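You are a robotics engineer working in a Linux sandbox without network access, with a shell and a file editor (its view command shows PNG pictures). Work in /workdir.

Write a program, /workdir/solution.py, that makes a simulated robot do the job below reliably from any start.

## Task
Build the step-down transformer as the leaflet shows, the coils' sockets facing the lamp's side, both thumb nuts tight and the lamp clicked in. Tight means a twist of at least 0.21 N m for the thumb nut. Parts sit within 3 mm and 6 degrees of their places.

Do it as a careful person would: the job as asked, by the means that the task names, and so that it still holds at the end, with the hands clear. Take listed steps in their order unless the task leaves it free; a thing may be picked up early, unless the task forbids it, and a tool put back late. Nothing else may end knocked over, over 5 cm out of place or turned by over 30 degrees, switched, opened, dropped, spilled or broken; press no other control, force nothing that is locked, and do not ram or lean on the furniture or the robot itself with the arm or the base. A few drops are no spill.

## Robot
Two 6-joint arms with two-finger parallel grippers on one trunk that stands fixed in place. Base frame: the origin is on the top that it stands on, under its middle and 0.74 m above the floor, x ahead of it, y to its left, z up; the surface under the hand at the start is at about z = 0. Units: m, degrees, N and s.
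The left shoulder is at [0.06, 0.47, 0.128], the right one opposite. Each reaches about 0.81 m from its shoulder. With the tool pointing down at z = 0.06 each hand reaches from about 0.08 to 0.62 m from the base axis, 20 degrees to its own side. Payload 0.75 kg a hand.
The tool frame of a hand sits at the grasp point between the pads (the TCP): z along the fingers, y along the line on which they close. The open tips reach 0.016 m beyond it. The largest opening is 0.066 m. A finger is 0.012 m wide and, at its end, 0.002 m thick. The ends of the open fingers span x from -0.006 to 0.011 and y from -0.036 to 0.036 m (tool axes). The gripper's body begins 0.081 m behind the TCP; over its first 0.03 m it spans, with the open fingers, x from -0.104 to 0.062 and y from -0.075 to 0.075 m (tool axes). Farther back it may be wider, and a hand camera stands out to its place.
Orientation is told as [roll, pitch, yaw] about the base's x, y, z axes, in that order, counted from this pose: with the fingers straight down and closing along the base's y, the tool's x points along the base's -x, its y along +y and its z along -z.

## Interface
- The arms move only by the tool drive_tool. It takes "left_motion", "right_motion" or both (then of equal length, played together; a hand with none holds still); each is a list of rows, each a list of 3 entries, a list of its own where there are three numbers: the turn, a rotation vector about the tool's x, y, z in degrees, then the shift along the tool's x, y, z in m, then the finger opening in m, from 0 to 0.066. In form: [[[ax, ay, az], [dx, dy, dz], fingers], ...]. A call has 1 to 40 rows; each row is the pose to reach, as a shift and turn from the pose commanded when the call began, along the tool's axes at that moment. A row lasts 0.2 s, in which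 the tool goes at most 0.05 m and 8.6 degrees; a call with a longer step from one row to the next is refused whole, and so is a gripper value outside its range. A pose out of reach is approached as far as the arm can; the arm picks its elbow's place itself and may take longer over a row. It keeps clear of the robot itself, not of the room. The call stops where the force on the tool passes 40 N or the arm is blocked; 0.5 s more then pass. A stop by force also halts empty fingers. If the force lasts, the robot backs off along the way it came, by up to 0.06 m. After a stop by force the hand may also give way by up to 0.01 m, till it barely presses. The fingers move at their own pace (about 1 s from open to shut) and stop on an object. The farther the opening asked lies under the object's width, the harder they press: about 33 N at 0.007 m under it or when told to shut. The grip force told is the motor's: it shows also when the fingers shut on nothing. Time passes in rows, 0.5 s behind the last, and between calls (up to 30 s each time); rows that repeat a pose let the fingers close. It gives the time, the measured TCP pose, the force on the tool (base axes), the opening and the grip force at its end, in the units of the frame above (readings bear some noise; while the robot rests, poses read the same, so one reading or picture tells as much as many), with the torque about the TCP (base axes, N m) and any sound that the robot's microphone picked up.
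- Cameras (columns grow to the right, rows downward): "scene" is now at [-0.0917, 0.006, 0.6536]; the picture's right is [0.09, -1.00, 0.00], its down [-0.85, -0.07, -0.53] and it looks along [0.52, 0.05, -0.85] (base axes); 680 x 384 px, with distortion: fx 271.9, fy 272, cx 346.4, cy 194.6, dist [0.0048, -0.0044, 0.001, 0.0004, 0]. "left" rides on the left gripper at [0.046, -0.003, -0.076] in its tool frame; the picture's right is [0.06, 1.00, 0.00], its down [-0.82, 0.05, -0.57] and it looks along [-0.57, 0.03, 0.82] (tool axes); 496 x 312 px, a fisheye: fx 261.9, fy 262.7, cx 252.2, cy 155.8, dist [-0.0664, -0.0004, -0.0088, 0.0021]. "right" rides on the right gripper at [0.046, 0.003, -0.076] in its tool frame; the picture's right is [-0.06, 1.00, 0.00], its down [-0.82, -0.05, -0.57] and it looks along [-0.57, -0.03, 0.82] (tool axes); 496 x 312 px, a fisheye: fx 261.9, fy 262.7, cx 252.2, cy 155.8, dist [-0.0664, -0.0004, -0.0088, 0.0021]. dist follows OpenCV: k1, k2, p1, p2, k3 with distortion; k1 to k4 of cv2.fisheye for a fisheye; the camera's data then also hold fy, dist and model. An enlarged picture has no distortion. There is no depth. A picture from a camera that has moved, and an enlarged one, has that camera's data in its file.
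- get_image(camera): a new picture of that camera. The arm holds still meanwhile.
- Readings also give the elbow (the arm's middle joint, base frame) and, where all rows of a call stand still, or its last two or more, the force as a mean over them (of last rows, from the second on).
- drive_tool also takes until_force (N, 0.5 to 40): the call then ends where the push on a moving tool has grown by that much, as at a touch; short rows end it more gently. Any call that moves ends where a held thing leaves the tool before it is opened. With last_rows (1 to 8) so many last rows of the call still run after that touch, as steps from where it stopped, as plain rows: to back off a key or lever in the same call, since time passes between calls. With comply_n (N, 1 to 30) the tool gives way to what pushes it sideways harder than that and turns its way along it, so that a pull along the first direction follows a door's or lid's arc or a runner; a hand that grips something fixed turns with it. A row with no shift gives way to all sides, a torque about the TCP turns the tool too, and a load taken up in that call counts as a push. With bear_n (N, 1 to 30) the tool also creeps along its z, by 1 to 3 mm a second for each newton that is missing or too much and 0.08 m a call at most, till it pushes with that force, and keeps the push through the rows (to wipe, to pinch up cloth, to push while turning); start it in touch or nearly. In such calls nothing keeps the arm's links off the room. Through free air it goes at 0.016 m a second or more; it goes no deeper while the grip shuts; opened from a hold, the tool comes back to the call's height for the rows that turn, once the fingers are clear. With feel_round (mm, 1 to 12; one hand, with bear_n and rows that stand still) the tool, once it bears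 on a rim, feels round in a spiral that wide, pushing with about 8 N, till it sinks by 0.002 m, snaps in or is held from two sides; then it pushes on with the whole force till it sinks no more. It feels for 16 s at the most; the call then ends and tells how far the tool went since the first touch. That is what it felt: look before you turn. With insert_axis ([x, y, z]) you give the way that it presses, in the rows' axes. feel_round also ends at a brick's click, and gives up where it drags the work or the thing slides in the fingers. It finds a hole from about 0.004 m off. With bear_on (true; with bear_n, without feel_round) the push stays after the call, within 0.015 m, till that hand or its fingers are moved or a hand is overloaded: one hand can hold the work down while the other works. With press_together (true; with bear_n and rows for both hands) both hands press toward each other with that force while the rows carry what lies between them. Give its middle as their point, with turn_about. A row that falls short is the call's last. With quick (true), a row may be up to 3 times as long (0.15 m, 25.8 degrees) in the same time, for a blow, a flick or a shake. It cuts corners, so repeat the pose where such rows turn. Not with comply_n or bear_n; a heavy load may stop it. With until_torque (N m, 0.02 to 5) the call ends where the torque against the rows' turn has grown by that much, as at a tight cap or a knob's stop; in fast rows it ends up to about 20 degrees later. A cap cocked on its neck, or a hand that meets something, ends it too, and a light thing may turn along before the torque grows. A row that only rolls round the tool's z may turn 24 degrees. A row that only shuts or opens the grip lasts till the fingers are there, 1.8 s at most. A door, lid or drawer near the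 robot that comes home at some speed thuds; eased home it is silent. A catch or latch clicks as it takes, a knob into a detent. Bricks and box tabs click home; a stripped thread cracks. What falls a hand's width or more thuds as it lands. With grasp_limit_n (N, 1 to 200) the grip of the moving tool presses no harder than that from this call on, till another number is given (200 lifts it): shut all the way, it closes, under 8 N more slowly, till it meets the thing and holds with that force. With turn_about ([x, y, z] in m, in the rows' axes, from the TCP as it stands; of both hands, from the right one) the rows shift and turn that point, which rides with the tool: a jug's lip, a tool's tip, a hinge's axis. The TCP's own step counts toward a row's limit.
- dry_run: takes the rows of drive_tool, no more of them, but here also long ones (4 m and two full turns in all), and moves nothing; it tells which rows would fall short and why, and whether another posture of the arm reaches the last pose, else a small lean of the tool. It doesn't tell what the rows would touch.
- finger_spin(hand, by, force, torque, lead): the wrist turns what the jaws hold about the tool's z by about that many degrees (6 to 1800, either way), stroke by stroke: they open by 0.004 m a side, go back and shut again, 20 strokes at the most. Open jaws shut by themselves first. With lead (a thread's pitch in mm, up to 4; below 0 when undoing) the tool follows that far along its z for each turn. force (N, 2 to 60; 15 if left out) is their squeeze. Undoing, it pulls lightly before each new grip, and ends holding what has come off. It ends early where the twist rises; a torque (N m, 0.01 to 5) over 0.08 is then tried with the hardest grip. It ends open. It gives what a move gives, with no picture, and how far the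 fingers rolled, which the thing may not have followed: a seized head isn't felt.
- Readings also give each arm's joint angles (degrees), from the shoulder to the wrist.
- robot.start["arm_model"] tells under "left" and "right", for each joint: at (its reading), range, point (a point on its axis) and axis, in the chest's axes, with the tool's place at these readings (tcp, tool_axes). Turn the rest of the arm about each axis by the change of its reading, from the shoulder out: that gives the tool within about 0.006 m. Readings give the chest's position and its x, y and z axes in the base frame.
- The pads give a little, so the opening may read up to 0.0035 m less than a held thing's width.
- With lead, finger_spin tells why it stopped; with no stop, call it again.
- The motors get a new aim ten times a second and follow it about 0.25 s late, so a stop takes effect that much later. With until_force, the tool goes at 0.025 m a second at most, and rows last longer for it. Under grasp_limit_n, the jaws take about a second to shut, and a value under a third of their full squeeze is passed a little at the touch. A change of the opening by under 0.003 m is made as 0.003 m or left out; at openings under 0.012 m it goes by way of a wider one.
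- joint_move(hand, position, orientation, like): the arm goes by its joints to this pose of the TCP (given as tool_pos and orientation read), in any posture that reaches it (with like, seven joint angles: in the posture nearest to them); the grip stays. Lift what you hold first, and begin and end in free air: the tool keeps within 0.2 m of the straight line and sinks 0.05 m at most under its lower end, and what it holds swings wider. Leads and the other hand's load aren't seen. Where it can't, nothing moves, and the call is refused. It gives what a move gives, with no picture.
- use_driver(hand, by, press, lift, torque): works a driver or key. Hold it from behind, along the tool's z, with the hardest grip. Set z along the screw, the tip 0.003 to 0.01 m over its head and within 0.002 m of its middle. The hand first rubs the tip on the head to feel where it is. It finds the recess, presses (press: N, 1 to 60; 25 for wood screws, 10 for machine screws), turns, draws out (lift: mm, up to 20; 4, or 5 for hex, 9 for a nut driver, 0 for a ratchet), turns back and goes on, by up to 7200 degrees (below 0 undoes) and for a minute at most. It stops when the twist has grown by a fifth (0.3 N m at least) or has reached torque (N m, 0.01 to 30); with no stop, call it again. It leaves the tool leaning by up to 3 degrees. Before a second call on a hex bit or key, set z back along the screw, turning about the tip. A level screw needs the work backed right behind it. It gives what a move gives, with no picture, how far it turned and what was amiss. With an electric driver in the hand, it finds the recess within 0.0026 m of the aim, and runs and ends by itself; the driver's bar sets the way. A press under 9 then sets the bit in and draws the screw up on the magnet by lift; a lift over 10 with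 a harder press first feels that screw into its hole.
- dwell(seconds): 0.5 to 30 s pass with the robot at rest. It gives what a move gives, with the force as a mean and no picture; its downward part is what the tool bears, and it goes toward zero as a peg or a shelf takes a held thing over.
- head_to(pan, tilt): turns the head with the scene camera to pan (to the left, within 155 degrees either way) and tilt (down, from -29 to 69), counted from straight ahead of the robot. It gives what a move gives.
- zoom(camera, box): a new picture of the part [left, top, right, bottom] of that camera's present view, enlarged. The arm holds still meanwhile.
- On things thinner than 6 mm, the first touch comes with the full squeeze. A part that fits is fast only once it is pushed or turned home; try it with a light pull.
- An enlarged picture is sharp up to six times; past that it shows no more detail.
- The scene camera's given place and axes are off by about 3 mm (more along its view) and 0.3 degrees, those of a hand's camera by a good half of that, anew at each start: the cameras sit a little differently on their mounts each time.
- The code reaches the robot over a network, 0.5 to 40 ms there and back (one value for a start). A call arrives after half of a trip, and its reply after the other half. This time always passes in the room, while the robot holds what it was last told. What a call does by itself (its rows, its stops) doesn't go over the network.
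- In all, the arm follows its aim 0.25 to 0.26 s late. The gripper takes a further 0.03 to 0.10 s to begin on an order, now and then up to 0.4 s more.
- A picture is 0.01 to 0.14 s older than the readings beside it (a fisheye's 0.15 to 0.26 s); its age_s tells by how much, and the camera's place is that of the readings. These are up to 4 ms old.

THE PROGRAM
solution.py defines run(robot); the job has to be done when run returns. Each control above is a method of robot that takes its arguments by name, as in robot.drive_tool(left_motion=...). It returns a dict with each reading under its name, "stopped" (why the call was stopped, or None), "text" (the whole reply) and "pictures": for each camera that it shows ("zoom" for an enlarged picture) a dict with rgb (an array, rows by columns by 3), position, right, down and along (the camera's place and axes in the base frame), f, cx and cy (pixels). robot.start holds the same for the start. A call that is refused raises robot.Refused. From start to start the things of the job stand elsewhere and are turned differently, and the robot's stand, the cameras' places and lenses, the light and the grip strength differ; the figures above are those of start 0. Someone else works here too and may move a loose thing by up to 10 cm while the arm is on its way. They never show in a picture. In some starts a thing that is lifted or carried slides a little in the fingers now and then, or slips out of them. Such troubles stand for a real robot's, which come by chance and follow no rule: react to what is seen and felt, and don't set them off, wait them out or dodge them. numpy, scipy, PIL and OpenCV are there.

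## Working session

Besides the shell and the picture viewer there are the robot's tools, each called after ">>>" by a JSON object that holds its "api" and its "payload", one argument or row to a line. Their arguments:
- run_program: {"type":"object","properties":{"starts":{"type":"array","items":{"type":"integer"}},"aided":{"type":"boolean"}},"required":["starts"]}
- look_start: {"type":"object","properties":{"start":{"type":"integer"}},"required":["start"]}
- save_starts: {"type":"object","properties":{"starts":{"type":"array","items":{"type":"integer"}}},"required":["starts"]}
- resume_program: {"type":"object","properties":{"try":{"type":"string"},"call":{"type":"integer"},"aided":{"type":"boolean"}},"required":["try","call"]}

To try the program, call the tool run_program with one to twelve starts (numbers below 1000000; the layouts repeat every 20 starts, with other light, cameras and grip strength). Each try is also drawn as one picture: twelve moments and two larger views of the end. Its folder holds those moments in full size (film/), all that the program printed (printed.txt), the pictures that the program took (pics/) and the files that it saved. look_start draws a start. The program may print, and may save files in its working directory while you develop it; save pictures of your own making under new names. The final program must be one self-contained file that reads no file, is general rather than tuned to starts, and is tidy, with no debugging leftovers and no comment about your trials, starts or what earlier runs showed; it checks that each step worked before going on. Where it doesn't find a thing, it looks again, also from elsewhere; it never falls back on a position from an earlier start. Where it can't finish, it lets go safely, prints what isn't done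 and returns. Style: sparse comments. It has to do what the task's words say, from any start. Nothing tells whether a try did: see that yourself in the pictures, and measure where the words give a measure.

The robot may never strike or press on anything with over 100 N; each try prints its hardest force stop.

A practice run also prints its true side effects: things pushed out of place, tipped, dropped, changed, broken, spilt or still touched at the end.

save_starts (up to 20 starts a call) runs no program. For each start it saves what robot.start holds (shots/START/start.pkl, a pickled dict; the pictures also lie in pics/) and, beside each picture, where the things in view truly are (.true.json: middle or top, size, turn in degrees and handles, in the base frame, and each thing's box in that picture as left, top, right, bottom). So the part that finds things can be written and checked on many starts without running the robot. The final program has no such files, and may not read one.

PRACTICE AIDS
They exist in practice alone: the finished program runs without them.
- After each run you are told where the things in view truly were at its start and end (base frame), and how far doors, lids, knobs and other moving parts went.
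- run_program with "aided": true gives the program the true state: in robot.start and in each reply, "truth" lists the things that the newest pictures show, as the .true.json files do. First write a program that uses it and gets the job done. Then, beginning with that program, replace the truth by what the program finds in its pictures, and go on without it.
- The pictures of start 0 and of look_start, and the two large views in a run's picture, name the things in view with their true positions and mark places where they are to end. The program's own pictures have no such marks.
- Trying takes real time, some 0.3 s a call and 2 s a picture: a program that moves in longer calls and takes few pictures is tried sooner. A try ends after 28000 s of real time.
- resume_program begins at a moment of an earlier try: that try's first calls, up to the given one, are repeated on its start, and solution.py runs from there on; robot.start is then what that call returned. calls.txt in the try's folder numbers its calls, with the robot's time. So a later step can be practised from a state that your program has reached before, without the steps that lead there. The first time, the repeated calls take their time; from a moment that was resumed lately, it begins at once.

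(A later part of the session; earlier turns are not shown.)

```bash
cd /workdir && cat src/i_work.py src/j_main.py
```

```text
# ---------------------------------------------------------------- getting about

def travel(world, arm, q, wanted=0.025):
    if np.isnan(q).any():
        raise Trouble(f'the {arm.side} arm does not reach that far')
    arm.follow(route(world, arm, q, arm.read('finger_gap'), wanted), rest=2)


def park(world, arm):
    if np.abs(arm.joints() - PARKED).max() > 5 * DEG:
        travel(world, arm, PARKED)
    if not arm.aim_known:
        arm.slack = np.zeros(6)
        arm.jump(PARKED)


def lookouts(world, arm, target, distances):
    """Joint poses with ample room from which the hand's camera faces the target."""
    still, found = around(world, arm), []
    for yaw, a, b, distance in itertools.product(range(0, 360, 20), (-20, 0, 20), (-20, 0, 20), distances):
        T = pose(rot(Z * yaw * DEG) @ rot((a * DEG, b * DEG, 0)) @ DOWN)
        eye = T @ arm.mount
        T = shift(*(target - distance * eye[:3, 2] - eye[:3, 3])) @ T
        q = arm.solve(T)
        if strain(q) < 0.3 and T[2, 3] > 0.12 and min(clearance(arm, q, OPEN, still, None, 0.045)) > 0.04:
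            found.append(q)
    return found


def calibrate(world, arm):
    """Looks at the foot from postures as unlike as can be, to learn how the arm's readings are off."""
    options = np.array(lookouts(world, arm, world.foot.middle() - 0.025 * Z, (0.24, 0.29)))
    weights = np.array([2, 1, 1, 1.5, 1.5, 0.6])
    chosen = [options[np.linalg.norm((options - options.mean(0)) * weights, axis=1).argmin()]]
    while len(chosen) < 10:
        chosen.append(options[np.min([np.linalg.norm((options - q) * weights, axis=1) for q in chosen], axis=0).argmax()])
    for q in chosen[:1] + sorted(chosen[1:6], key=lambda q: q[5]) + chosen[6:]:
        if len(arm.sightings) < 6:
            travel(world, arm, q, 0.025 if arm.sightings else 0.04)
            world.sight_foot(arm)
    note('errors', arm.side, arm.errors[:6] / DEG, arm.errors[6:12] / MM, arm.errors[12:] / DEG)  #D
    if len(arm.sightings) < 4:
        raise Trouble(f'the {arm.side} hand\'s camera does not make out the foot')


def hunt(world, thing, near):
    """Looks for a thing with the hands' cameras: round where it last was, then all over the table."""
    foot = world.foot.T[:3, 3]
    places = [foot + (x, y, 0) for x in (0, -0.17, 0.12) for y in (0, 0.25, -0.25)]
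    for place in ([] if near is None else [near * (1, 1, 0)]) + places:
        for arm in sorted(world.arms, key=lambda a: norm(a.shoulder - place)):
            options = lookouts(world, arm, place, (0.3,))
            if options and len(arm.sightings) > 3:
                travel(world, arm, min(options, key=lambda q: arm.camera(q)[2, 2]))
                found = world.search(thing, world.look(arm), arm, near)
                park(world, arm)
                if found:
                    return True
    return False


def survey(world, wanted=None):
    """Makes sure of where the loose things are, and looks again for those that have moved."""
    world.check_foot()
    wide, lost = world.look(), {}
    for thing in world.loose():
        if thing.T is None:
            lost[thing] = thing.last
        elif thing is wanted or paint_match(wide, thing.shape, thing.T, wide.hiders) < 0.45:
            if not world.confirm(thing):
                lost[thing], thing.last, thing.T = thing.middle(), thing.middle(), None
    for thing, near in lost.items():
        wide.hiders = world.hiders()
        world.search(thing, wide, near=near)
        note('searched', thing.name, thing.score, thing.T is not None and np.r_[thing.middle() / MM, thing.T[2, :3]], truth(thing.name))  #D
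    if wanted and wanted.T is None and not hunt(world, wanted, wanted.last):
        raise Trouble(f'the {wanted.name} is nowhere to be seen')


# ---------------------------------------------------------------- handling

HOVER = 0.004


def pick(world, move):
    arm, part, grasp = move.arm, move.part, move.part.grasps[move.g]
    part.T, arm.free_gap = move.start.choice(move.g)
    travel(world, arm, arm.solve(part.T @ grasp.T @ shift(z=-grasp.back)))
    arm.open(arm.free_gap)
    score, T = world.sight_part(arm, part)
    if score < 0.45:
        raise Trouble(f'the {part.name} is not where it was')
    arm.grasp = grasp
    arm.follow(arm.line(T @ grasp.T @ shift(z=-0.005)), 0.012)
    arm.settle(T @ grasp.T, 1.2 * MM, 1.0 * DEG, 3)
    width = arm.shut()
    note('closed', width / MM, arm.read('finger_force'), gap_to(T @ grasp.T, arm.tool()) / U)  #D
    if not -0.005 < width - grasp.width < 0.003:
        raise Trouble(f'the fingers did not get the {part.name}')
    along = offset_of(inv(T @ grasp.T) @ arm.tool()) * (1, 0, 1, 0, 1, 0)
    arm.part, arm.grip, part.built = part, inv(grasp.T @ twist(along)), False
    arm.follow(arm.line(shift(z=move.start.rise) @ arm.tool()), 0.008, rest=2)
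    world.sight_held(arm, False)


def let_go(arm):
    """Opens the fingers and draws them back."""
    if arm.part and not arm.part.built:
        arm.part.T, arm.part.score = arm.tool() @ arm.grip, 0.0
    arm.open(arm.free_gap)
    back, arm.part, arm.grasp, arm.slack = arm.grasp.back, None, None, np.zeros(6)
    arm.follow(arm.line(arm.tool() @ shift(z=-back)), 0.01, rest=2)


def suits(world, arm, goal, rise, gap):
    """Whether the arm has the reach and the room to lower its part to the goal and let go, as the part sits now."""
    at = goal @ inv(arm.grip)
    Q = arm.solve(np.array([at, shift(z=rise / 2) @ at, shift(z=rise) @ at, at @ shift(z=-arm.grasp.back)]))
    if np.isnan(Q).any():
        return False
    still, width = around(world, arm), arm.grasp.width
    rooms = [clearance(arm, q, g, still, None, 0.005) for q, g in zip(Q, (gap, width, width, gap))]
    note('suits', np.array(rooms).ravel() / MM)  #D
    return all(free > -0.001 and height > -0.003 for free, height in rooms)


def put_down(world, arm, goal, gap):
    for step in range(2):
        if not suits(world, arm, goal, RISE, gap):
            raise Trouble(f'the {arm.part.name} has shifted too far in the fingers')
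        if step == 0:
            travel(world, arm, arm.solve(shift(z=RISE) @ goal @ inv(arm.grip)))
            world.sight_held(arm, False)
    arm.follow(arm.line(shift(z=HOVER) @ goal @ inv(arm.grip)), 0.008)
    arm.settle(shift(z=HOVER) @ goal @ inv(arm.grip), 2 * MM, 1.0 * DEG, 2)
    arm.follow(arm.line(shift(z=-0.002) @ goal @ inv(arm.grip)), 0.004, free=False)
    part, arm.free_gap = arm.part, gap
    let_go(arm)
    part.T = goal


def set_aside(world, arm):
    """Puts the held part on a free place of the table, in the rest that is nearest to how it hangs."""
    part, gap = arm.part, min(OPEN, arm.grasp.width + 0.016)
    T = arm.tool() @ arm.grip
    if T[2, 3] < 0.16:
        arm.follow(arm.line(shift(z=min(part.depth + 0.01, 0.16 - T[2, 3])) @ arm.tool()), 0.006)
    rest = min([UP] + [R for R, _ in part.rests], key=lambda R: -R[2, :3] @ T[2, :3])
    level = pose(Rotation.align_vectors([Z], [T[:3, :3] @ rest[2, :3]])[0].as_matrix() @ T[:3, :3])
    goals = [(cost, part.resting(turn(Z, yaw * DEG) @ level, at)) for at, cost in free_spots(world, part) for yaw in range(0, 360, 30)]
    goals = [(cost + strain(arm.solve(goal @ inv(arm.grip))), goal) for cost, goal in goals]
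    for cost, goal in sorted(goals, key=lambda g: g[0])[:200]:
        if np.isfinite(cost) and room([(part.shape, goal)], world.placed()) > 0.01 and suits(world, arm, goal, RISE, gap):
            return put_down(world, arm, goal, gap)
    raise Trouble(f'there is no place to put the {part.name} down')


def recover(world):
    """Gets both hands empty and out of the way after a trouble."""
    for arm in world.arms:
        part = arm.part
        if part and arm.read('finger_gap') > 0.5 * arm.grasp.width and not part.built:
            try:
                set_aside(world, arm)
            except Trouble as trouble:
                note('TROUBLE aside', trouble)  #D
        if arm.part and arm.read('finger_gap') < 0.5 * arm.grasp.width and not part.built:
            part.last, part.T, part.fallen = part.middle(arm.tool() @ arm.grip), None, True
            arm.part = arm.grasp = None
        if arm.grasp:
            let_go(arm)
        park(world, arm)


# ---------------------------------------------------------------- building in

PITCH, THREAD, TIGHT = 1.25 * MM, 7.5 * MM, 0.21
PECKS = np.array([(0, 0), (0, 0), (0, 0), (1, 0), (-1, 0), (0, 1), (0, -1), (1, 1), (-1, -1), (1, -1), (-1, 1)]) * 1.3 * MM


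class Fitting:
    """Lowers the held part into its seat on the foot."""

    def __init__(self, world, move):
        self.world, self.arm, self.part, self.grasp = world, move.arm, move.part, move.arm.grasp
        goal, self.gap = move.end.choice(move.g)
        self.seat, self.aside = inv(world.foot.T) @ goal, np.zeros(2)

    def goal(self, height=0.0):
        return shift(z=height) @ self.world.foot.T @ self.seat

    def tool_at(self, height):
        return shift(*self.aside) @ self.goal(height) @ inv(self.arm.grip)

    def height(self):
        return (self.arm.tool() @ self.arm.grip - self.goal())[2, 3]

    def check_room(self):
        if not suits(self.world, self.arm, self.goal(), self.part.depth + 0.012, self.gap):
            raise Trouble(f'the {self.part.name} has shifted too far in the fingers')

    def press(self, height, force=0, step=0.002, sideways=np.zeros(3)):
        """Aims that low, and with that much more force. Tells how high the part then is."""
        if force:
            self.arm.bear(self.tool_at(height), self.goal()[:3, 3], sideways - force * Z)
        else:
            self.arm.follow(self.arm.line(self.tool_at(height)), step, free=False)
        note('press', height / MM, force, sideways, gap_to(self.goal(), self.arm.tool() @ self.arm.grip) / U, self.arm.read('wrist_force'))  #D
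        return self.height()

    def enter(self):
        """Goes on down from just above the seat's mouth. Tells whether the part went in."""
        depth = self.part.depth
        if depth and all(self.press(depth - 0.007, force) > depth - 0.0035 for force in (0, 7)):
            return False
        return any(self.press(-0.003, force, 0.004 if depth else 0.002) < 0.002 for force in (0, 7))

    def start(self):
        world, arm, depth = self.world, self.arm, self.part.depth
        self.check_room()
        travel(world, arm, arm.solve(self.tool_at(depth + RISE)))
        world.sight_held(arm, True)
        for self.aside in PECKS:
            self.check_room()
            arm.follow(arm.line(self.tool_at(depth + 0.014)), 0.008, rest=2)
            world.sight_held(arm, True)
            self.check_room()
            arm.follow(arm.line(self.tool_at(depth + HOVER)), 0.004)
            arm.settle(self.tool_at(depth + HOVER), 0.6 * MM, 0.5 * DEG, 3)
            if self.enter():
                arm.free_gap, self.part.T, self.part.built = self.gap, self.goal(), True
                return
            arm.follow(arm.line(shift(z=depth + 0.008 - self.height()) @ arm.tool()), 0.006, free=False)
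        raise Trouble(f'the {self.part.name} does not go into its place')

    def seen_off(self):
        """The nudge from the seat to where the part is seen; None if it does not show there."""
        score, seen = self.world.sight_seated(self.arm, self.part, self.seat)
        note('RESULT', self.part.name, score, gap_to(self.seat, seen) / U, truth(self.part.name), truth('foot'))  #D
        return gap_to(self.seat, seen) if score > 0.5 else None

    def finish(self):
        """Lets go, and looks whether the part sits right."""
        if self.arm.part:
            let_go(self.arm)
        else:
            travel(self.world, self.arm, self.arm.solve(self.goal() @ self.grasp.T @ shift(z=-self.grasp.back)))
        off = self.seen_off()
        if off is None or norm(off[:3]) > 0.0025 or norm(off[3:]) > 4 * DEG:
            self.part.built = False
            self.part.T = self.world.foot.T @ nudge(self.seat, np.zeros(6) if off is None else off)
            raise Trouble(f'the {self.part.name} does not sit right')


class Screwing(Fitting):
    """Starts a nut on its stud, runs it down stroke by stroke, and tightens it."""

    def __init__(self, world, move):
        super().__init__(world, move)
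        self.gap, self.left, self.idle = 0.05, THREAD, [0.11]
        q, still = self.arm.solve(self.tool_at(0)), around(world, self.arm)
        rolls = np.arange(-132, 133, 12) * DEG
        free = [clearance(self.arm, np.r_[q[:5], a], self.gap, still, None, 0.005)[0] > 0.001 for a in rolls]
        runs = [[a for a, _ in run] for ok, run in itertools.groupby(zip(rolls, free), key=lambda r: r[1]) if ok]
        rolls = max(runs + [[q[5]]], key=len)
        note('rolls', rolls[0] / DEG, rolls[-1] / DEG)  #D
        if len(rolls) < 6:
            raise Trouble('there is no room to turn the nut')
        self.first, self.last = rolls[0], rolls[-1]
        self.seat = self.seat @ turn(Z, q[5] - self.first)

    def check_room(self):
        if self.arm.grip[2, 2] > -np.cos(4 * DEG):
            raise Trouble(f'the {self.part.name} is tilted in the fingers')
        super().check_room()

    def enter(self):
        """A nut that has caught the thread holds the hand down."""
        arm, way = self.arm, min(self.last - self.first, 144 * DEG)
        if self.press(self.part.depth - 0.007) > self.part.depth + 0.0015:
            return False
        arm.roll(way, 12 * DEG)
        before = arm.tool()
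        arm.follow(arm.line(shift(z=0.004) @ before), 0.002, free=False)
        rose = (arm.tool() - before)[2, 3]
        note('pulled', rose / MM, self.height() / MM, arm.read('wrist_force'))  #D
        if rose < 0.001:
            arm.follow(arm.line(shift(z=-0.001) @ before), 0.002, free=False)
            self.left -= PITCH * way / (2 * np.pi)
            return True
        arm.roll(-way, 24 * DEG)
        return False

    def centred(self, above=0.0):
        """The tool's pose on the stud's axis at the beginning of a stroke."""
        T = pose(DOWN, self.goal(max(self.left, 0) + above + self.grasp.T[2, 3])[:3, 3] - self.arm.drift)
        return T @ turn(Z, self.first - joints_for(self.arm.shoulder + self.arm.errors[6:9], T)[5] + self.arm.errors[5])

    def astray(self):
        return norm((self.centred() - self.arm.tool())[:2, 3])

    def come_down(self):
        self.world.sight_seated(self.arm, self.part, shift(z=max(self.left, 0)) @ self.seat)
        self.arm.follow(self.arm.line(self.centred(0.022)), 0.008)
        self.arm.follow(self.arm.line(self.centred()), 0.006)

    def regrip(self):
        """Opens, turns back and shuts; from above and with a new look if the hand has left the stud's axis."""
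        arm = self.arm
        for attempt in range(3):
            arm.open(self.gap)
            lift = attempt or self.astray() > 0.005
            if lift:
                arm.follow(arm.line(shift(z=0.028) @ arm.tool()), 0.008)
            arm.roll(self.first - arm.joints()[5], 24 * DEG)
            if lift:
                self.come_down()
            arm.settle(self.centred(), 1.2 * MM, 2 * DEG, 3)
            if self.astray() < 0.004 and abs(arm.shut() - self.grasp.width) < 0.003:
                return
        raise Trouble(f'the {self.part.name} is not between the fingers')

    def tighten(self):
        """Turns in whole strokes while the nut is high, then in short steps, with the twist read after each."""
        arm, twists = self.arm, [0.0]
        while self.left > -3 * PITCH and sum(t > 0.5 * TIGHT for t in twists) < 30:
            if self.last - arm.joints()[5] < 15 * DEG or self.astray() > 0.0035 or arm.gap:
                self.regrip()
            way, free_way = self.last - arm.joints()[5], 2 * np.pi * self.left / PITCH - 60 * DEG
            if free_way > 30 * DEG:
                way, options = min(way, free_way), {'until_torque': 0.15}
            else:
                way, options = min(way, (6 if twists[-1] > 0.08 else 24) * DEG), {}
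            if arm.roll(way, min(12 * DEG, way / 2.9), **options):
                self.left, twists = 0.0, [0.1]
                self.regrip()
                continue
            self.left -= PITCH * way / (2 * np.pi)
            twist = arm.read('wrist_torque') @ -arm.tool()[:3, 2]
            self.idle += [twist] * bool(options)
            twists.append(twist - np.median(self.idle))
            note('turn', way / DEG, self.left / MM, twist, twists[-1], self.astray() / MM, truth(self.part.name))  #D
            if twists[-1] > 1.5 * TIGHT or sum(t > 1.15 * TIGHT for t in twists) > 3:
                return
        raise Trouble(f'the {self.part.name} does not get tight')

    def finish(self):
        arm = self.arm
        if not arm.part:
            travel(self.world, arm, arm.solve(self.centred(0.028)))
            arm.open(self.gap)
            arm.grasp, arm.free_gap = self.grasp, self.gap
            self.come_down()
        self.tighten()
        let_go(arm)
        off = self.seen_off()
        if off is not None and off[2] > 0.0025:
            self.left = off[2]
            raise Trouble(f'the {self.part.name} is not down on the bar')


class Plugging(Fitting):
    """Presses the lamp into its socket till it clicks."""

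    def enter(self):
        """Sets the plug lightly on the socket's mouth, and pushes it to each side in turn till it slips in."""
        self.arm.clicked, mouth = False, self.part.depth - 0.002
        self.press(mouth)
        inward = unit((self.tool_at(0) - self.arm.tool())[:3, 3] * (1, 1, 0))
        pushes = [size * rot(Z * a * DEG) @ inward for size, a in ((2, 0), (5, 0), (5, 120), (5, 240))]
        return any(self.press(mouth, 6, sideways=push) < mouth - 0.002 for push in pushes)

    def press_on_top(self):
        """Presses on the dome with the fingertips, where the lamp has slid in the grip."""
        world, arm, top = self.world, self.arm, self.goal(0.042)[:3, 3]
        still = around(world, arm, [self.part])
        tools = [pose(rot(Z * yaw * DEG) @ rot(Y * lean * DEG) @ DOWN, top) @ shift(z=-TIP)
                 for lean in (0, -10, 10, -20, 20) for yaw in range(0, 360, 15)]
        tools = [T for T in tools if strain(arm.solve(T)) < 1 and clearance(arm, arm.solve(T), 0.009, still, None, 0.006)[0] > 0.004]
        if not tools:
            raise Trouble('there is no room to press on the lamp')
        travel(world, arm, arm.solve(shift(z=0.03) @ tools[0]))
        arm.open(0.009)
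        self.seen_off()
        T = shift(*self.goal(0.042)[:3, 3] - top - arm.drift) @ tools[0]
        arm.follow(arm.line(shift(z=0.008) @ T), 0.006)
        arm.settle(shift(z=0.008) @ T, 1.0 * MM, 1 * DEG, 3)
        arm.follow(arm.line(shift(z=-0.002) @ T), 0.003, free=False)
        for force in range(6, 31, 4):
            if not arm.clicked:
                arm.bear(T, top, -force * Z)
                note('top', force, gap_to(T, arm.tool()) / U, arm.read('wrist_force'))  #D
        arm.follow(arm.line(shift(z=0.03) @ T), 0.008, rest=2, free=False)

    def finish(self):
        arm = self.arm
        if arm.part:
            for force in range(4, 29, 4):
                if arm.clicked or self.press(0.0, force) < -0.002:
                    break
            arm.follow(arm.line(arm.tool()), free=False)
            let_go(arm)
        if not arm.clicked:
            self.press_on_top()
        off = self.seen_off()
        if not arm.clicked and (off is None or off[2] > 0.0005):
            self.part.built = off is not None
            raise Trouble('the lamp does not click in')


# ---------------------------------------------------------------- the job

STEPS = [('core', (0, ROW_Y, PLATE_TOP), Fitting), ('red coil', (-35, ROW_Y, 36), Fitting), ('blue coil', (35, ROW_Y, 36), Fitting),
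         ('yoke', (0, ROW_Y, 92), Fitting), ('clamp bar', (0, ROW_Y, POST_TOP), Fitting),
         ('left thumb nut', (-POST_X, ROW_Y, 122), Screwing), ('right thumb nut', (POST_X, ROW_Y, 122), Screwing),
         ('lamp', SOCKET + (PLATE_TOP + 0.4,), Plugging)]


def get_ready(world):
    for arm in world.arms:
        q = arm.joints()
        arm.follow([np.r_[0.7 * q[0], PARKED[1:5], 0.7 * q[5]], PARKED], free=False)
        arm.jump(PARKED)
    for pan, tilt in ((0, 62), (0, 55), (15, 62), (-15, 62)):
        world.turn_head(pan, tilt)
        if world.find_foot():
            break
    else:
        raise Trouble('the foot is nowhere to be seen')
    world.find_leaflet(world.look())
    survey(world)
    nuts = [world.things[f'{side} thumb nut'] for side in ('left', 'right')]
    if all(nut.T is not None for nut in nuts) and nuts[0].T[1, 3] < nuts[1].T[1, 3]:
        nuts[0].T, nuts[0].score, nuts[1].T, nuts[1].score = nuts[1].T, nuts[1].score, nuts[0].T, nuts[0].score
    for arm in world.arms:
        calibrate(world, arm)
        park(world, arm)


def build_in(world, part, seat, way):
    allowed = [g.T[2, 2] < -0.999 for g in part.grasps] if way is Screwing else None
    fitting, failures = None, 0
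    for _ in range(14):
        try:
            survey(world, part)
            if not part.built:
                move, last, cost = plan(world, part, world.foot.T @ seat, allowed)
                note('PLAN', part.name, last, cost, describe(move))  #D
                pick(world, move)
                if not last:
                    put_down(world, move.arm, *move.end.choice(move.g))
                    park(world, move.arm)
                    continue
                checkpoint(world, 'picked ' + part.name, move)  #D
                fitting = way(world, move)
                fitting.start()
            fitting.finish()
            part.done = True
            park(world, fitting.arm)
        except Trouble as trouble:
            note('TROUBLE', trouble)  #D
            checkpoint(world, 'trouble')  #D
            failures += 1
            if failures > DEV.get('strict', 9): raise  #D
            if failures > 6:
                raise
            for arm in world.arms:
                arm.mishaps.append(arm.tool())
            recover(world)
        if part.done:
            return
    raise Trouble(f'the {part.name} could not be brought to its place')


def build(world):
    for name, place, way in STEPS:
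        if world.things[name].built: continue  #D
        checkpoint(world, name)  #D
        build_in(world, world.things[name], shift(*np.array(place) * MM), way)


def run(robot):
    world = World(robot)
    try:
        get_ready(world)
        build(world)
    except Trouble as trouble:
        print(f'Stopped: {trouble}.')
        print('Not done: ' + ', '.join(name for name, _, _ in STEPS if not world.things[name].done) + '.')
        recover(world)
    checkpoint(world, 'END')  #D
```

```bash
cd /workdir && cat src/g_eyes.py
```

```text
# ---------------------------------------------------------------- looking

FINEST = 0.33 * MM  # for a pixel
ON_TABLE = np.array([0.01, 0.01, 1e-5, 1e-5, 1e-5, 0.2])
SCENE_ERROR = np.array([3 * MM, 3 * MM, 6 * MM, 0.3 * DEG, 0.3 * DEG, 0.3 * DEG])
ARM_DOUBT = np.array([1.5 * MM] * 3 + [0.3 * DEG] * 3)
FOOT_DOUBT = np.array([1 * MM, 1 * MM, 0.4 * DEG])
NEAR_TABLE = np.array([8 * MM, 8 * MM, 2 * MM, 0.7 * DEG, 0.7 * DEG, 8 * DEG])
IN_GRIP = np.array([3 * MM, 1.2 * MM, 3 * MM, 1.5 * DEG, 5 * DEG, 1.5 * DEG])
COIL_TURNS = [shift(z=0.025) @ turn(Z, a * 90 * DEG) @ R @ shift(z=-0.025) for R in (UP, OVER) for a in range(4)]
COIL_NUMBER = np.array([(x, y, 50.1) for x in range(-8, 9, 2) for y in (-21, -19, -17, -15)]) * MM
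COIL_LABEL = np.array([(x, -25.3, z) for x in range(-12, 13, 3) for z in (29, 33, 37, 41)]) * MM


class World:
    """What the robot knows of the table, and its ways to find out."""

    def __init__(self, robot):
        self.link = Link(robot)
        self.arms = [Arm(self.link, side) for side in ('left', 'right')]
        self.lenses = dict(robot.start['pictures'])
        self.things, self.trunk = the_things(), trunk_shapes()
        self.foot = self.things['foot']
        self.scene_error, self.tables = np.zeros(6), {}

    def placed(self, but=()):
        """The (shape, pose) of the trunk and of all things that stand somewhere."""
        held = [arm.part for arm in self.arms]
        return self.trunk + [(t.shape, t.T) for t in self.things.values()
                             if t.T is not None and t not in but and t not in held]

    def loose(self):
        return [t for t in list(self.things.values())[2:] if not t.built]

    def assembly(self):
        return [(t.shape, t.T) for t in self.things.values() if t is self.foot or t.built]

    def hiders(self, but=()):
        found = self.placed(but)
        for arm in self.arms:
            found += arm.body()
            if arm.part and arm.part not in but:
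                found.append((arm.part.shape, arm.tool() @ arm.grip))
        return found

    def on_table(self, P, margin=0.0):
        if self.foot.T is None:
            return (np.abs(P[..., 0] - 0.28) < 0.3) & (np.abs(P[..., 1]) < 0.4)
        return (np.abs(apply(inv(self.foot.T), P)[..., :2]) < (0.55 - margin, 0.395 - margin)).all(-1)

    def turn_head(self, pan, tilt):
        self.link('head_to', pan=pan, tilt=tilt)
        self.link('dwell', seconds=0.5)
        self.lenses['scene'] = self.link('get_image', camera='scene')['pictures']['scene']

    def look(self, arm=None, points=None, margin=0.0):
        """An enlarged view of these points, or of everything, by the arm's camera or else the head's."""
        camera = arm.side if arm else 'scene'
        lens = self.lenses[camera]
        size = np.array(lens['rgb'].shape[1::-1])
        eye = arm.camera(arm.joints()) if arm else View(lens).T @ twist(self.scene_error)
        low, high, distance = np.zeros(2), size, 1.0
        if points is not None:
            C = apply(inv(eye), np.reshape(points, (-1, 3)))
            distance = norm(C.mean(0))
            out = np.maximum(np.linalg.norm(C[:, :2], axis=1, keepdims=True), 1e-6)
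            angle = np.minimum(np.arctan2(out, C[:, 2:]), 1.2)
            bent = angle * (1 + lens['dist'][0] * angle ** 2) if arm else np.tan(angle)
            uv = (lens['cx'], lens['cy']) + lens['f'] * bent * C[:, :2] / out
            spare = lens['f'] * margin / np.linalg.norm(C, axis=1, keepdims=True)
            low, high = np.clip((uv - spare).min(0), 0, size), np.clip((uv + spare).max(0), 0, size)
            half = np.maximum((high - low) / 2, 42 if arm else 33)
            middle = np.clip((low + high) / 2, half, size - half)
            low, high = middle - half, middle + half
        if arm:
            low, high = np.maximum(low, (60, 0)), np.minimum(high, size - (60, 0))
            low = np.minimum(low, high - 84)
        reply = self.link('zoom', camera=camera, box=np.r_[low, high].astype(float).tolist())
        view = View(reply['pictures']['zoom'], distance / FINEST)
        view.eye = eye if arm else view.T @ twist(self.scene_error)
        view.hiders = self.hiders()
        view.table = self.tables[camera] = self.table_colour(view, self.tables.get(camera))
        return view

    def table_colour(self, view, before):
        grid = np.dstack(np.meshgrid(np.arange(view.w), np.arange(view.h)))[::4, ::4]
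        bare = self.on_table(view.ground(grid)) & (cv2.dilate(view.cover(view.hiders), np.ones((15, 15)))[::4, ::4] == 0)
        tones = view.tones[::4, ::4][bare]
        if before is not None:
            tones = tones[(np.abs(tones - before) < (0.8, 0.1, 0.1)).all(1)]
        if len(tones) < 200:
            return before
        return np.r_[np.percentile(tones[:, 0], 60), np.median(tones[:, 1:], axis=0)].astype(np.float32)

    def seeds(self, view, thing):
        """Places where the picture has unexplained pixels of the thing's colour, the likeliest first."""
        known = view.cover([h for h in view.hiders if h[0] is not thing.shape])
        height = min(thing.middle(thing.rests[0][0])[2], 0.03)
        P = view.ground(np.dstack(np.meshgrid(np.arange(view.w), np.arange(view.h))), height)
        scale = view.f / np.nan_to_num(np.linalg.norm(P - view.eye[:3, 3], axis=2), nan=9)
        spare = 2 * int(np.median(scale) * 0.004 + 1) + 1
        ink = view.ink(thing.paint) * self.on_table(P) * (cv2.dilate(known, np.ones((spare, spare))) == 0)
        mask = cv2.morphologyEx((ink > 0.5).astype(np.uint8), cv2.MORPH_CLOSE, np.ones((3, 3)))
        count, labels = cv2.connectedComponents(cv2.morphologyEx(mask, cv2.MORPH_OPEN, np.ones((2, 2))))
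        sizes = np.sort(np.ptp(thing.shape.corners, axis=0))
        usual = {'yellow': 0.25, 'teal': 0.9}.get(thing.paint, 1.1) * sizes[2] * (sizes[0] + sizes[1]) / 2
        found = []
        for i in range(1, count):
            mine = labels == i
            area = (scale[mine] ** -2.0).sum()
            if area > 0.06 * usual:
                found.append((abs(np.log(area / usual)), P[mine].mean(0)))
        return [p for _, p in sorted(found, key=lambda f: f[0])]

    def slid(self, view, thing, T, reach, blur):
        """The score and the pose after shifting T over the table to where it suits the picture best."""
        middle = thing.middle(T)
        pixels = reach * view.f / norm(middle - view.eye[:3, 3])
        score, uv, by = slide(view, view.eye, [(thing.shape, T)], view.hiders, 8 * np.ceil(pixels / 8), blur)
        step = view.ground(uv + by, middle[2]) - view.ground(uv, middle[2])
        return (score, shift(*step) @ T) if np.isfinite(step).all() else (0.0, T)

    def fitted(self, views, thing, T, sigma=ON_TABLE, painted=0.7, pixels_off=5):
        """The pose near T that suits the views best, and how well edges and colours then agree."""
        def moved(x):
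            return shift(*middle) @ twist(x) @ shift(*-middle) @ T

        middle = thing.middle(T)
        fit = Fit(lambda x: [(v, v.eye, [(thing.shape, moved(x))], v.hiders) for v in views], sigma, pixels_off)
        edges, points = fit.quality()
        paint = max(paint_match(v, thing.shape, moved(fit.x), v.hiders) for v in views)
        return edges * points / (points + 4) * (paint / painted if paint < painted else 1.0), moved(fit.x)

    def match(self, view, thing, at, yaws=None, reach=0.03):
        """The best resting pose of the thing near 'at', and its score."""
        pixel = norm(at - view.eye[:3, 3]) / view.f
        others, best = self.placed([thing]), (0.0, None)
        step = min(9 * pixel / thing.shape.radius, 20 * DEG)
        for k, (rest, span) in enumerate(thing.rests):
            if k and best[0] > 0.62 and not thing.fallen:
                break
            tried = np.linspace(0, span, int(span / step) + 1, endpoint=False) if yaws is None else yaws
            rough = [self.slid(view, thing, flat(at[0], at[1], yaw) @ rest, reach, 6) for yaw in tried]
            for _, T in sorted(rough, key=lambda r: -r[0])[:3]:
                middle = thing.middle(T)
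                turned = [shift(*middle) @ turn(Z, a * step) @ shift(*-middle) @ T for a in (-0.4, 0, 0.4)]
                T = max((self.slid(view, thing, S, 8 * pixel, 2) for S in turned), key=lambda r: r[0])[1]
                score, T = self.fitted([view], thing, self.faced([view], thing, T))
                score -= 0.04 * (k > 0) if not thing.fallen else 0
                if score > best[0] and room([(thing.shape, T)], others) > -0.008:
                    best = score, T
        return best

    def faced(self, views, thing, T):
        """Of a coil's poses with the same outline, the one that has its white number and label where white shows."""
        def whiteness(S):
            total = 0.0
            for view, P in itertools.product(views, (COIL_NUMBER, COIL_LABEL)):
                P = P[unhidden(P, apply(inv(S), view.eye[:3, 3]), thing.shape, S, view.hiders)]
                uv = view.pixel(apply(S, P))
                if view.inside(uv).any():
                    least = np.log(view.sample(uv[view.inside(uv)], view.rgb).min(-1) + 12.0) - view.table[0]
                    total += (np.clip(least + 0.55, -0.1, 0.4) if P[0, 2] > 0.05 else np.clip(least + 0.75, -0.1, 0.2)).sum()
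            return total

        if not thing.name.endswith('coil'):
            return T
        return max((T @ S for S in COIL_TURNS), key=lambda S: whiteness(S) + 0.3 * (S[2, 2] > 0.9))

    def search(self, thing, wide, arm=None, near=None):
        """Looks closely at each likely place in the wide view. Tells whether the thing was found."""
        seeds = self.seeds(wide, thing)[:6]
        if near is not None:
            seeds.sort(key=lambda p: norm(p - near) > 0.14)
        best, reach = (0.0, None), 0.015 + 0.35 * thing.shape.radius
        for seed in seeds:
            view = self.look(arm, seed, thing.shape.radius + reach)
            best = max(best, self.match(view, thing, seed, reach=reach), key=lambda b: b[0])
            note('seed', thing.name, seed / MM, best[0])  #D
            if best[0] > 0.62:
                break
        if best[0] > 0.42:
            thing.score, thing.T = best
        return best[0] > 0.42

    def find_foot(self):
        """Finds the foot, and with it how the head's camera truly sits."""
        foot = self.foot
        for seed in self.seeds(self.look(), foot)[:3]:
            view = self.look(None, seed + 0.02 * Z, 0.12)
            score, T = self.match(view, foot, seed, np.arange(-102, -77, 3) * DEG, 0.035)
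            if score < 0.25:
                score, T = self.match(view, foot, seed, reach=0.035)
            if T is not None:
                view = self.look(None, apply(T, foot.shape.corners), 0.01)
                fit = Fit(lambda x: [(view, view.T @ twist(x[:6]), [(foot.shape, nudge(T, x[6:]))], view.hiders)],
                          np.r_[SCENE_ERROR, ON_TABLE], 7, np.r_[self.scene_error, np.zeros(6)])
                note('foot', score, fit.quality(), fit.x / U12)  #D
                if fit.quality()[0] > 0.55:
                    self.scene_error, foot.T = fit.x[:6], nudge(T, fit.x[6:])
                    return True
        return False

    def find_leaflet(self, wide):
        leaflet = self.things['leaflet']
        guesses = [self.foot.T @ flat(x, y, yaw * DEG) for x in (-0.12, 0, 0.12) for y in (0.14, 0.24) for yaw in (-5, -2.5, 0, 2.5, 5)]
        T = max((self.slid(wide, leaflet, S, 0.07, 2) for S in guesses), key=lambda r: r[0])[1]
        close = self.look(None, apply(T, [(-0.21, 0, 0), (0.21, 0, 0), (0, 0.07, 0.12)]), 0.03)
        turned = [self.slid(close, leaflet, T @ turn(Z, yaw * DEG), 0.02, 2) for yaw in np.arange(-3, 3.1, 0.75)]
        score, leaflet.T = self.fitted([close], leaflet, max(turned, key=lambda r: r[0])[1])
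        note('leaflet', score)  #D

    def sight_foot(self, arm):
        """Tells from a view of the foot where the arm's camera truly is."""
        things = self.assembly()
        unsure = len(arm.sightings) < 2
        view = self.look(arm, apply(self.foot.T, self.foot.shape.corners), 0.04 if unsure else 0.015)
        q, best = arm.joints(), (-1.0, None)
        for roll in range(-10, 11, 2) if not arm.sightings else (-1.5, 0, 1.5):
            eye = arm.camera(q, arm.errors + np.eye(15)[5] * roll * DEG)
            score, uv, by = slide(view, eye, things, view.hiders, 64 if unsure else 40, 6, 0)
            a, b = (unit(np.r_[(p - view.c) / view.f, 1]) for p in (uv, uv + by))
            best = max(best, (score, eye @ pose(rot(np.cross(b, a)))), key=lambda r: r[0])
        eye, own = best[1], [(shape, inv(view.eye) @ T) for shape, T in arm.body()]

        def scene(x):
            return [(view, eye @ twist(x), things, self.placed() + [(s, eye @ twist(x) @ T) for s, T in own])]

        fit = Fit(scene, [0.01] * 3 + [3 * DEG] * 3, 11)
        edges, points = fit.quality()
        note('sight', arm.side, edges, points, gap_to(view.eye, eye @ twist(fit.x)) / U)  #D
        snap('sight', view, things, eye @ twist(fit.x))  #D
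        if edges > 0.6 and points > 120:
            arm.learn(eye @ twist(fit.x), fit.cov)

    def sight_part(self, arm, part):
        """How well the part's edges show to the hand's camera near where it was, and its pose there."""
        view = self.look(arm, apply(part.T, part.shape.corners), 0.015)
        middle = part.middle()
        turned = [shift(*middle) @ turn(Z, a * DEG) @ shift(*-middle) @ part.T for a in (-4, -2, 0, 2, 4)]
        T = max((self.slid(view, part, S, 0.01, 4) for S in turned), key=lambda r: r[0])[1]
        score, T = self.fitted([view], part, T, NEAR_TABLE, 0.0, 11)
        note('part', part.name, score, gap_to(part.T, T) / U, truth(part.name))  #D
        snap(part.name, view, [(part.shape, T)])  #D
        return score, T

    def gauge(self, arm, part, grip, at_foot):
        """Takes pictures of a part near the hand; at the foot, with the assembly and by both cameras.

        Gives the hand's view and a function that fits the part's pose in the tool, from a guess."""
        tool = arm.tool()
        corners = apply(tool @ grip, part.shape.corners)
        marks = [m for m in self.assembly() if m[0] is not part.shape] if at_foot else []
        views = [self.look(arm, corners, 0.035 if at_foot else 0.015)]
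        if at_foot:
            views.append(self.look(None, corners, 0.04))
        body, foot = arm.body(), self.foot.T
        others = [h for h in self.hiders([part]) if not any(np.array_equal(h[1], T) for _, T in body + marks)]

        def fitted(guess):
            def scene(x):
                off, slid = nudge(tool, x[6:12]) @ inv(tool), foot @ flat(*x[18:]) @ inv(foot)
                things = [(part.shape, off @ tool @ twist(x[:6]) @ guess)] + [(shape, slid @ T) for shape, T in marks]
                hiders = others + [(shape, off @ T) for shape, T in body]
                eyes = [off @ views[0].eye] + [v.eye @ twist(x[12:18]) for v in views[1:]]
                return [(v, eye, things, hiders) for v, eye in zip(views, eyes)]

            fit = Fit(scene, np.r_[IN_GRIP, ARM_DOUBT, SCENE_ERROR / 15, FOOT_DOUBT], 16)
            for view, eye, things, hiders in scene(fit.x):  #D
                snap('held ' + part.name, view, things, eye, hiders)  #D
            note('held', part.name, np.array([fit.quality(n, v) for v in (0, 1) for n in (part.name, 'foot')]).ravel() * ([100, 1] * 4), 'grip', fit.x[:6] / U, 'arm', fit.x[6:12] / U, 'foot', fit.x[18:] / U[1:4], truth(part.name))  #D
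            return fit.quality(part.name)[0], inv(tool) @ scene(fit.x)[0][2][0][1], fit

        return views[0], fitted

    def sight_held(self, arm, at_foot):
        """Measures how the part sits in the fingers, and at the foot, where that stands now."""
        part, tool = arm.part, arm.tool()
        view, fitted = self.gauge(arm, part, arm.grip, at_foot)

        def slipped(pitch, out):
            T = tool @ shift(z=out) @ turn(Y, pitch * DEG) @ arm.grip
            score, _, by = slide(view, view.eye, [(part.shape, T)], view.hiders, 40, 4)
            distance = apply(inv(view.eye), part.middle(T))[2]
            return score, inv(tool) @ shift(*view.eye[:3, :2] @ by * distance / view.f) @ T

        best = fitted(arm.grip)
        if best[0] < 0.78:
            guesses = [slipped(pitch, out * MM) for pitch in range(-30, 31, 3) for out in (-4, 0, 4, 8, 12)]
            others = [fitted(guess) for _, guess in sorted(guesses, key=lambda g: -g[0])[:3]]
            best = max([best] + others, key=lambda b: b[0] + 0.04 * (b is best))
        score, grip, fit = best
        DEV['score'] = (score, fit.quality('foot', 0)[0], fit.quality()[0])  #D
        if score < 0.45:
            raise Trouble(f'the {part.name} does not show in the fingers')
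        if at_foot and fit.quality('foot')[0] < 0.55:
            raise Trouble('the foot is not where it was')
        arm.grip, arm.drift = grip, fit.x[6:9]
        self.move_foot(self.foot.T @ flat(*fit.x[18:]))

    def sight_seated(self, arm, part, seat):
        """How well the part shows near its seat on the foot, and its pose on the foot."""
        guess = inv(arm.tool()) @ self.foot.T @ seat
        score, grip, fit = self.gauge(arm, part, guess, True)[1](guess)
        if fit.quality('foot')[0] < 0.55:
            raise Trouble('the foot is not where it was')
        arm.drift = fit.x[6:9]
        DEV['score'] = (score, fit.quality('foot', 0)[0], fit.quality()[0])  #D
        self.move_foot(self.foot.T @ flat(*fit.x[18:]))
        return score, inv(self.foot.T) @ arm.tool() @ grip

    def move_foot(self, T):
        for thing in self.things.values():
            if thing.built:
                thing.T = T @ inv(self.foot.T) @ thing.T
        self.foot.T = T

    def check_foot(self):
        """Follows the foot, with all that is on it, if it has been shifted."""
        foot, things = self.foot.T, self.assembly()
        for reach in (0.0, 0.12):
            view = self.look(None, apply(foot, self.foot.shape.corners), 0.01 + reach)
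            others, start = [h for h in view.hiders if not any(h[0] is shape for shape, _ in things)], foot

            def on(T):
                return [(shape, T @ inv(foot) @ S) for shape, S in things]

            if reach:
                tried = [foot @ turn(Z, a * DEG) for a in range(-45, 46, 3)]
                found = [slide(view, view.eye, on(T), others, 8 * np.ceil(reach * view.f / 0.6 / 8), 4, 0) + (T,) for T in tried]
                _, uv, by, T = max(found, key=lambda f: f[0])
                start = shift(*np.nan_to_num(view.ground(uv + by, 0.04) - view.ground(uv, 0.04))) @ T
            fit = Fit(lambda x: [(view, view.eye, on(start @ flat(*x)), others)], [0.005, 0.005, 0.05], 11)
            note('check foot', fit.quality('foot'), fit.x / U[1:4], truth('foot'))  #D
            if fit.quality('foot')[0] > 0.55:
                return self.move_foot(start @ flat(*fit.x))
        raise Trouble('the foot can not be made out')

    def confirm(self, thing):
        """Whether a close look by the head's camera shows the thing where it was."""
        view = self.look(None, apply(thing.T, thing.shape.corners), 0.02)
        score, T = self.fitted([view], thing, self.slid(view, thing, thing.T, 0.008, 2)[1])
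        note('confirm', thing.name, score, gap_to(thing.T, T) / U, truth(thing.name))  #D
        if score > max(0.4, 0.75 * thing.score):
            thing.T = T
            return True
        return False
```

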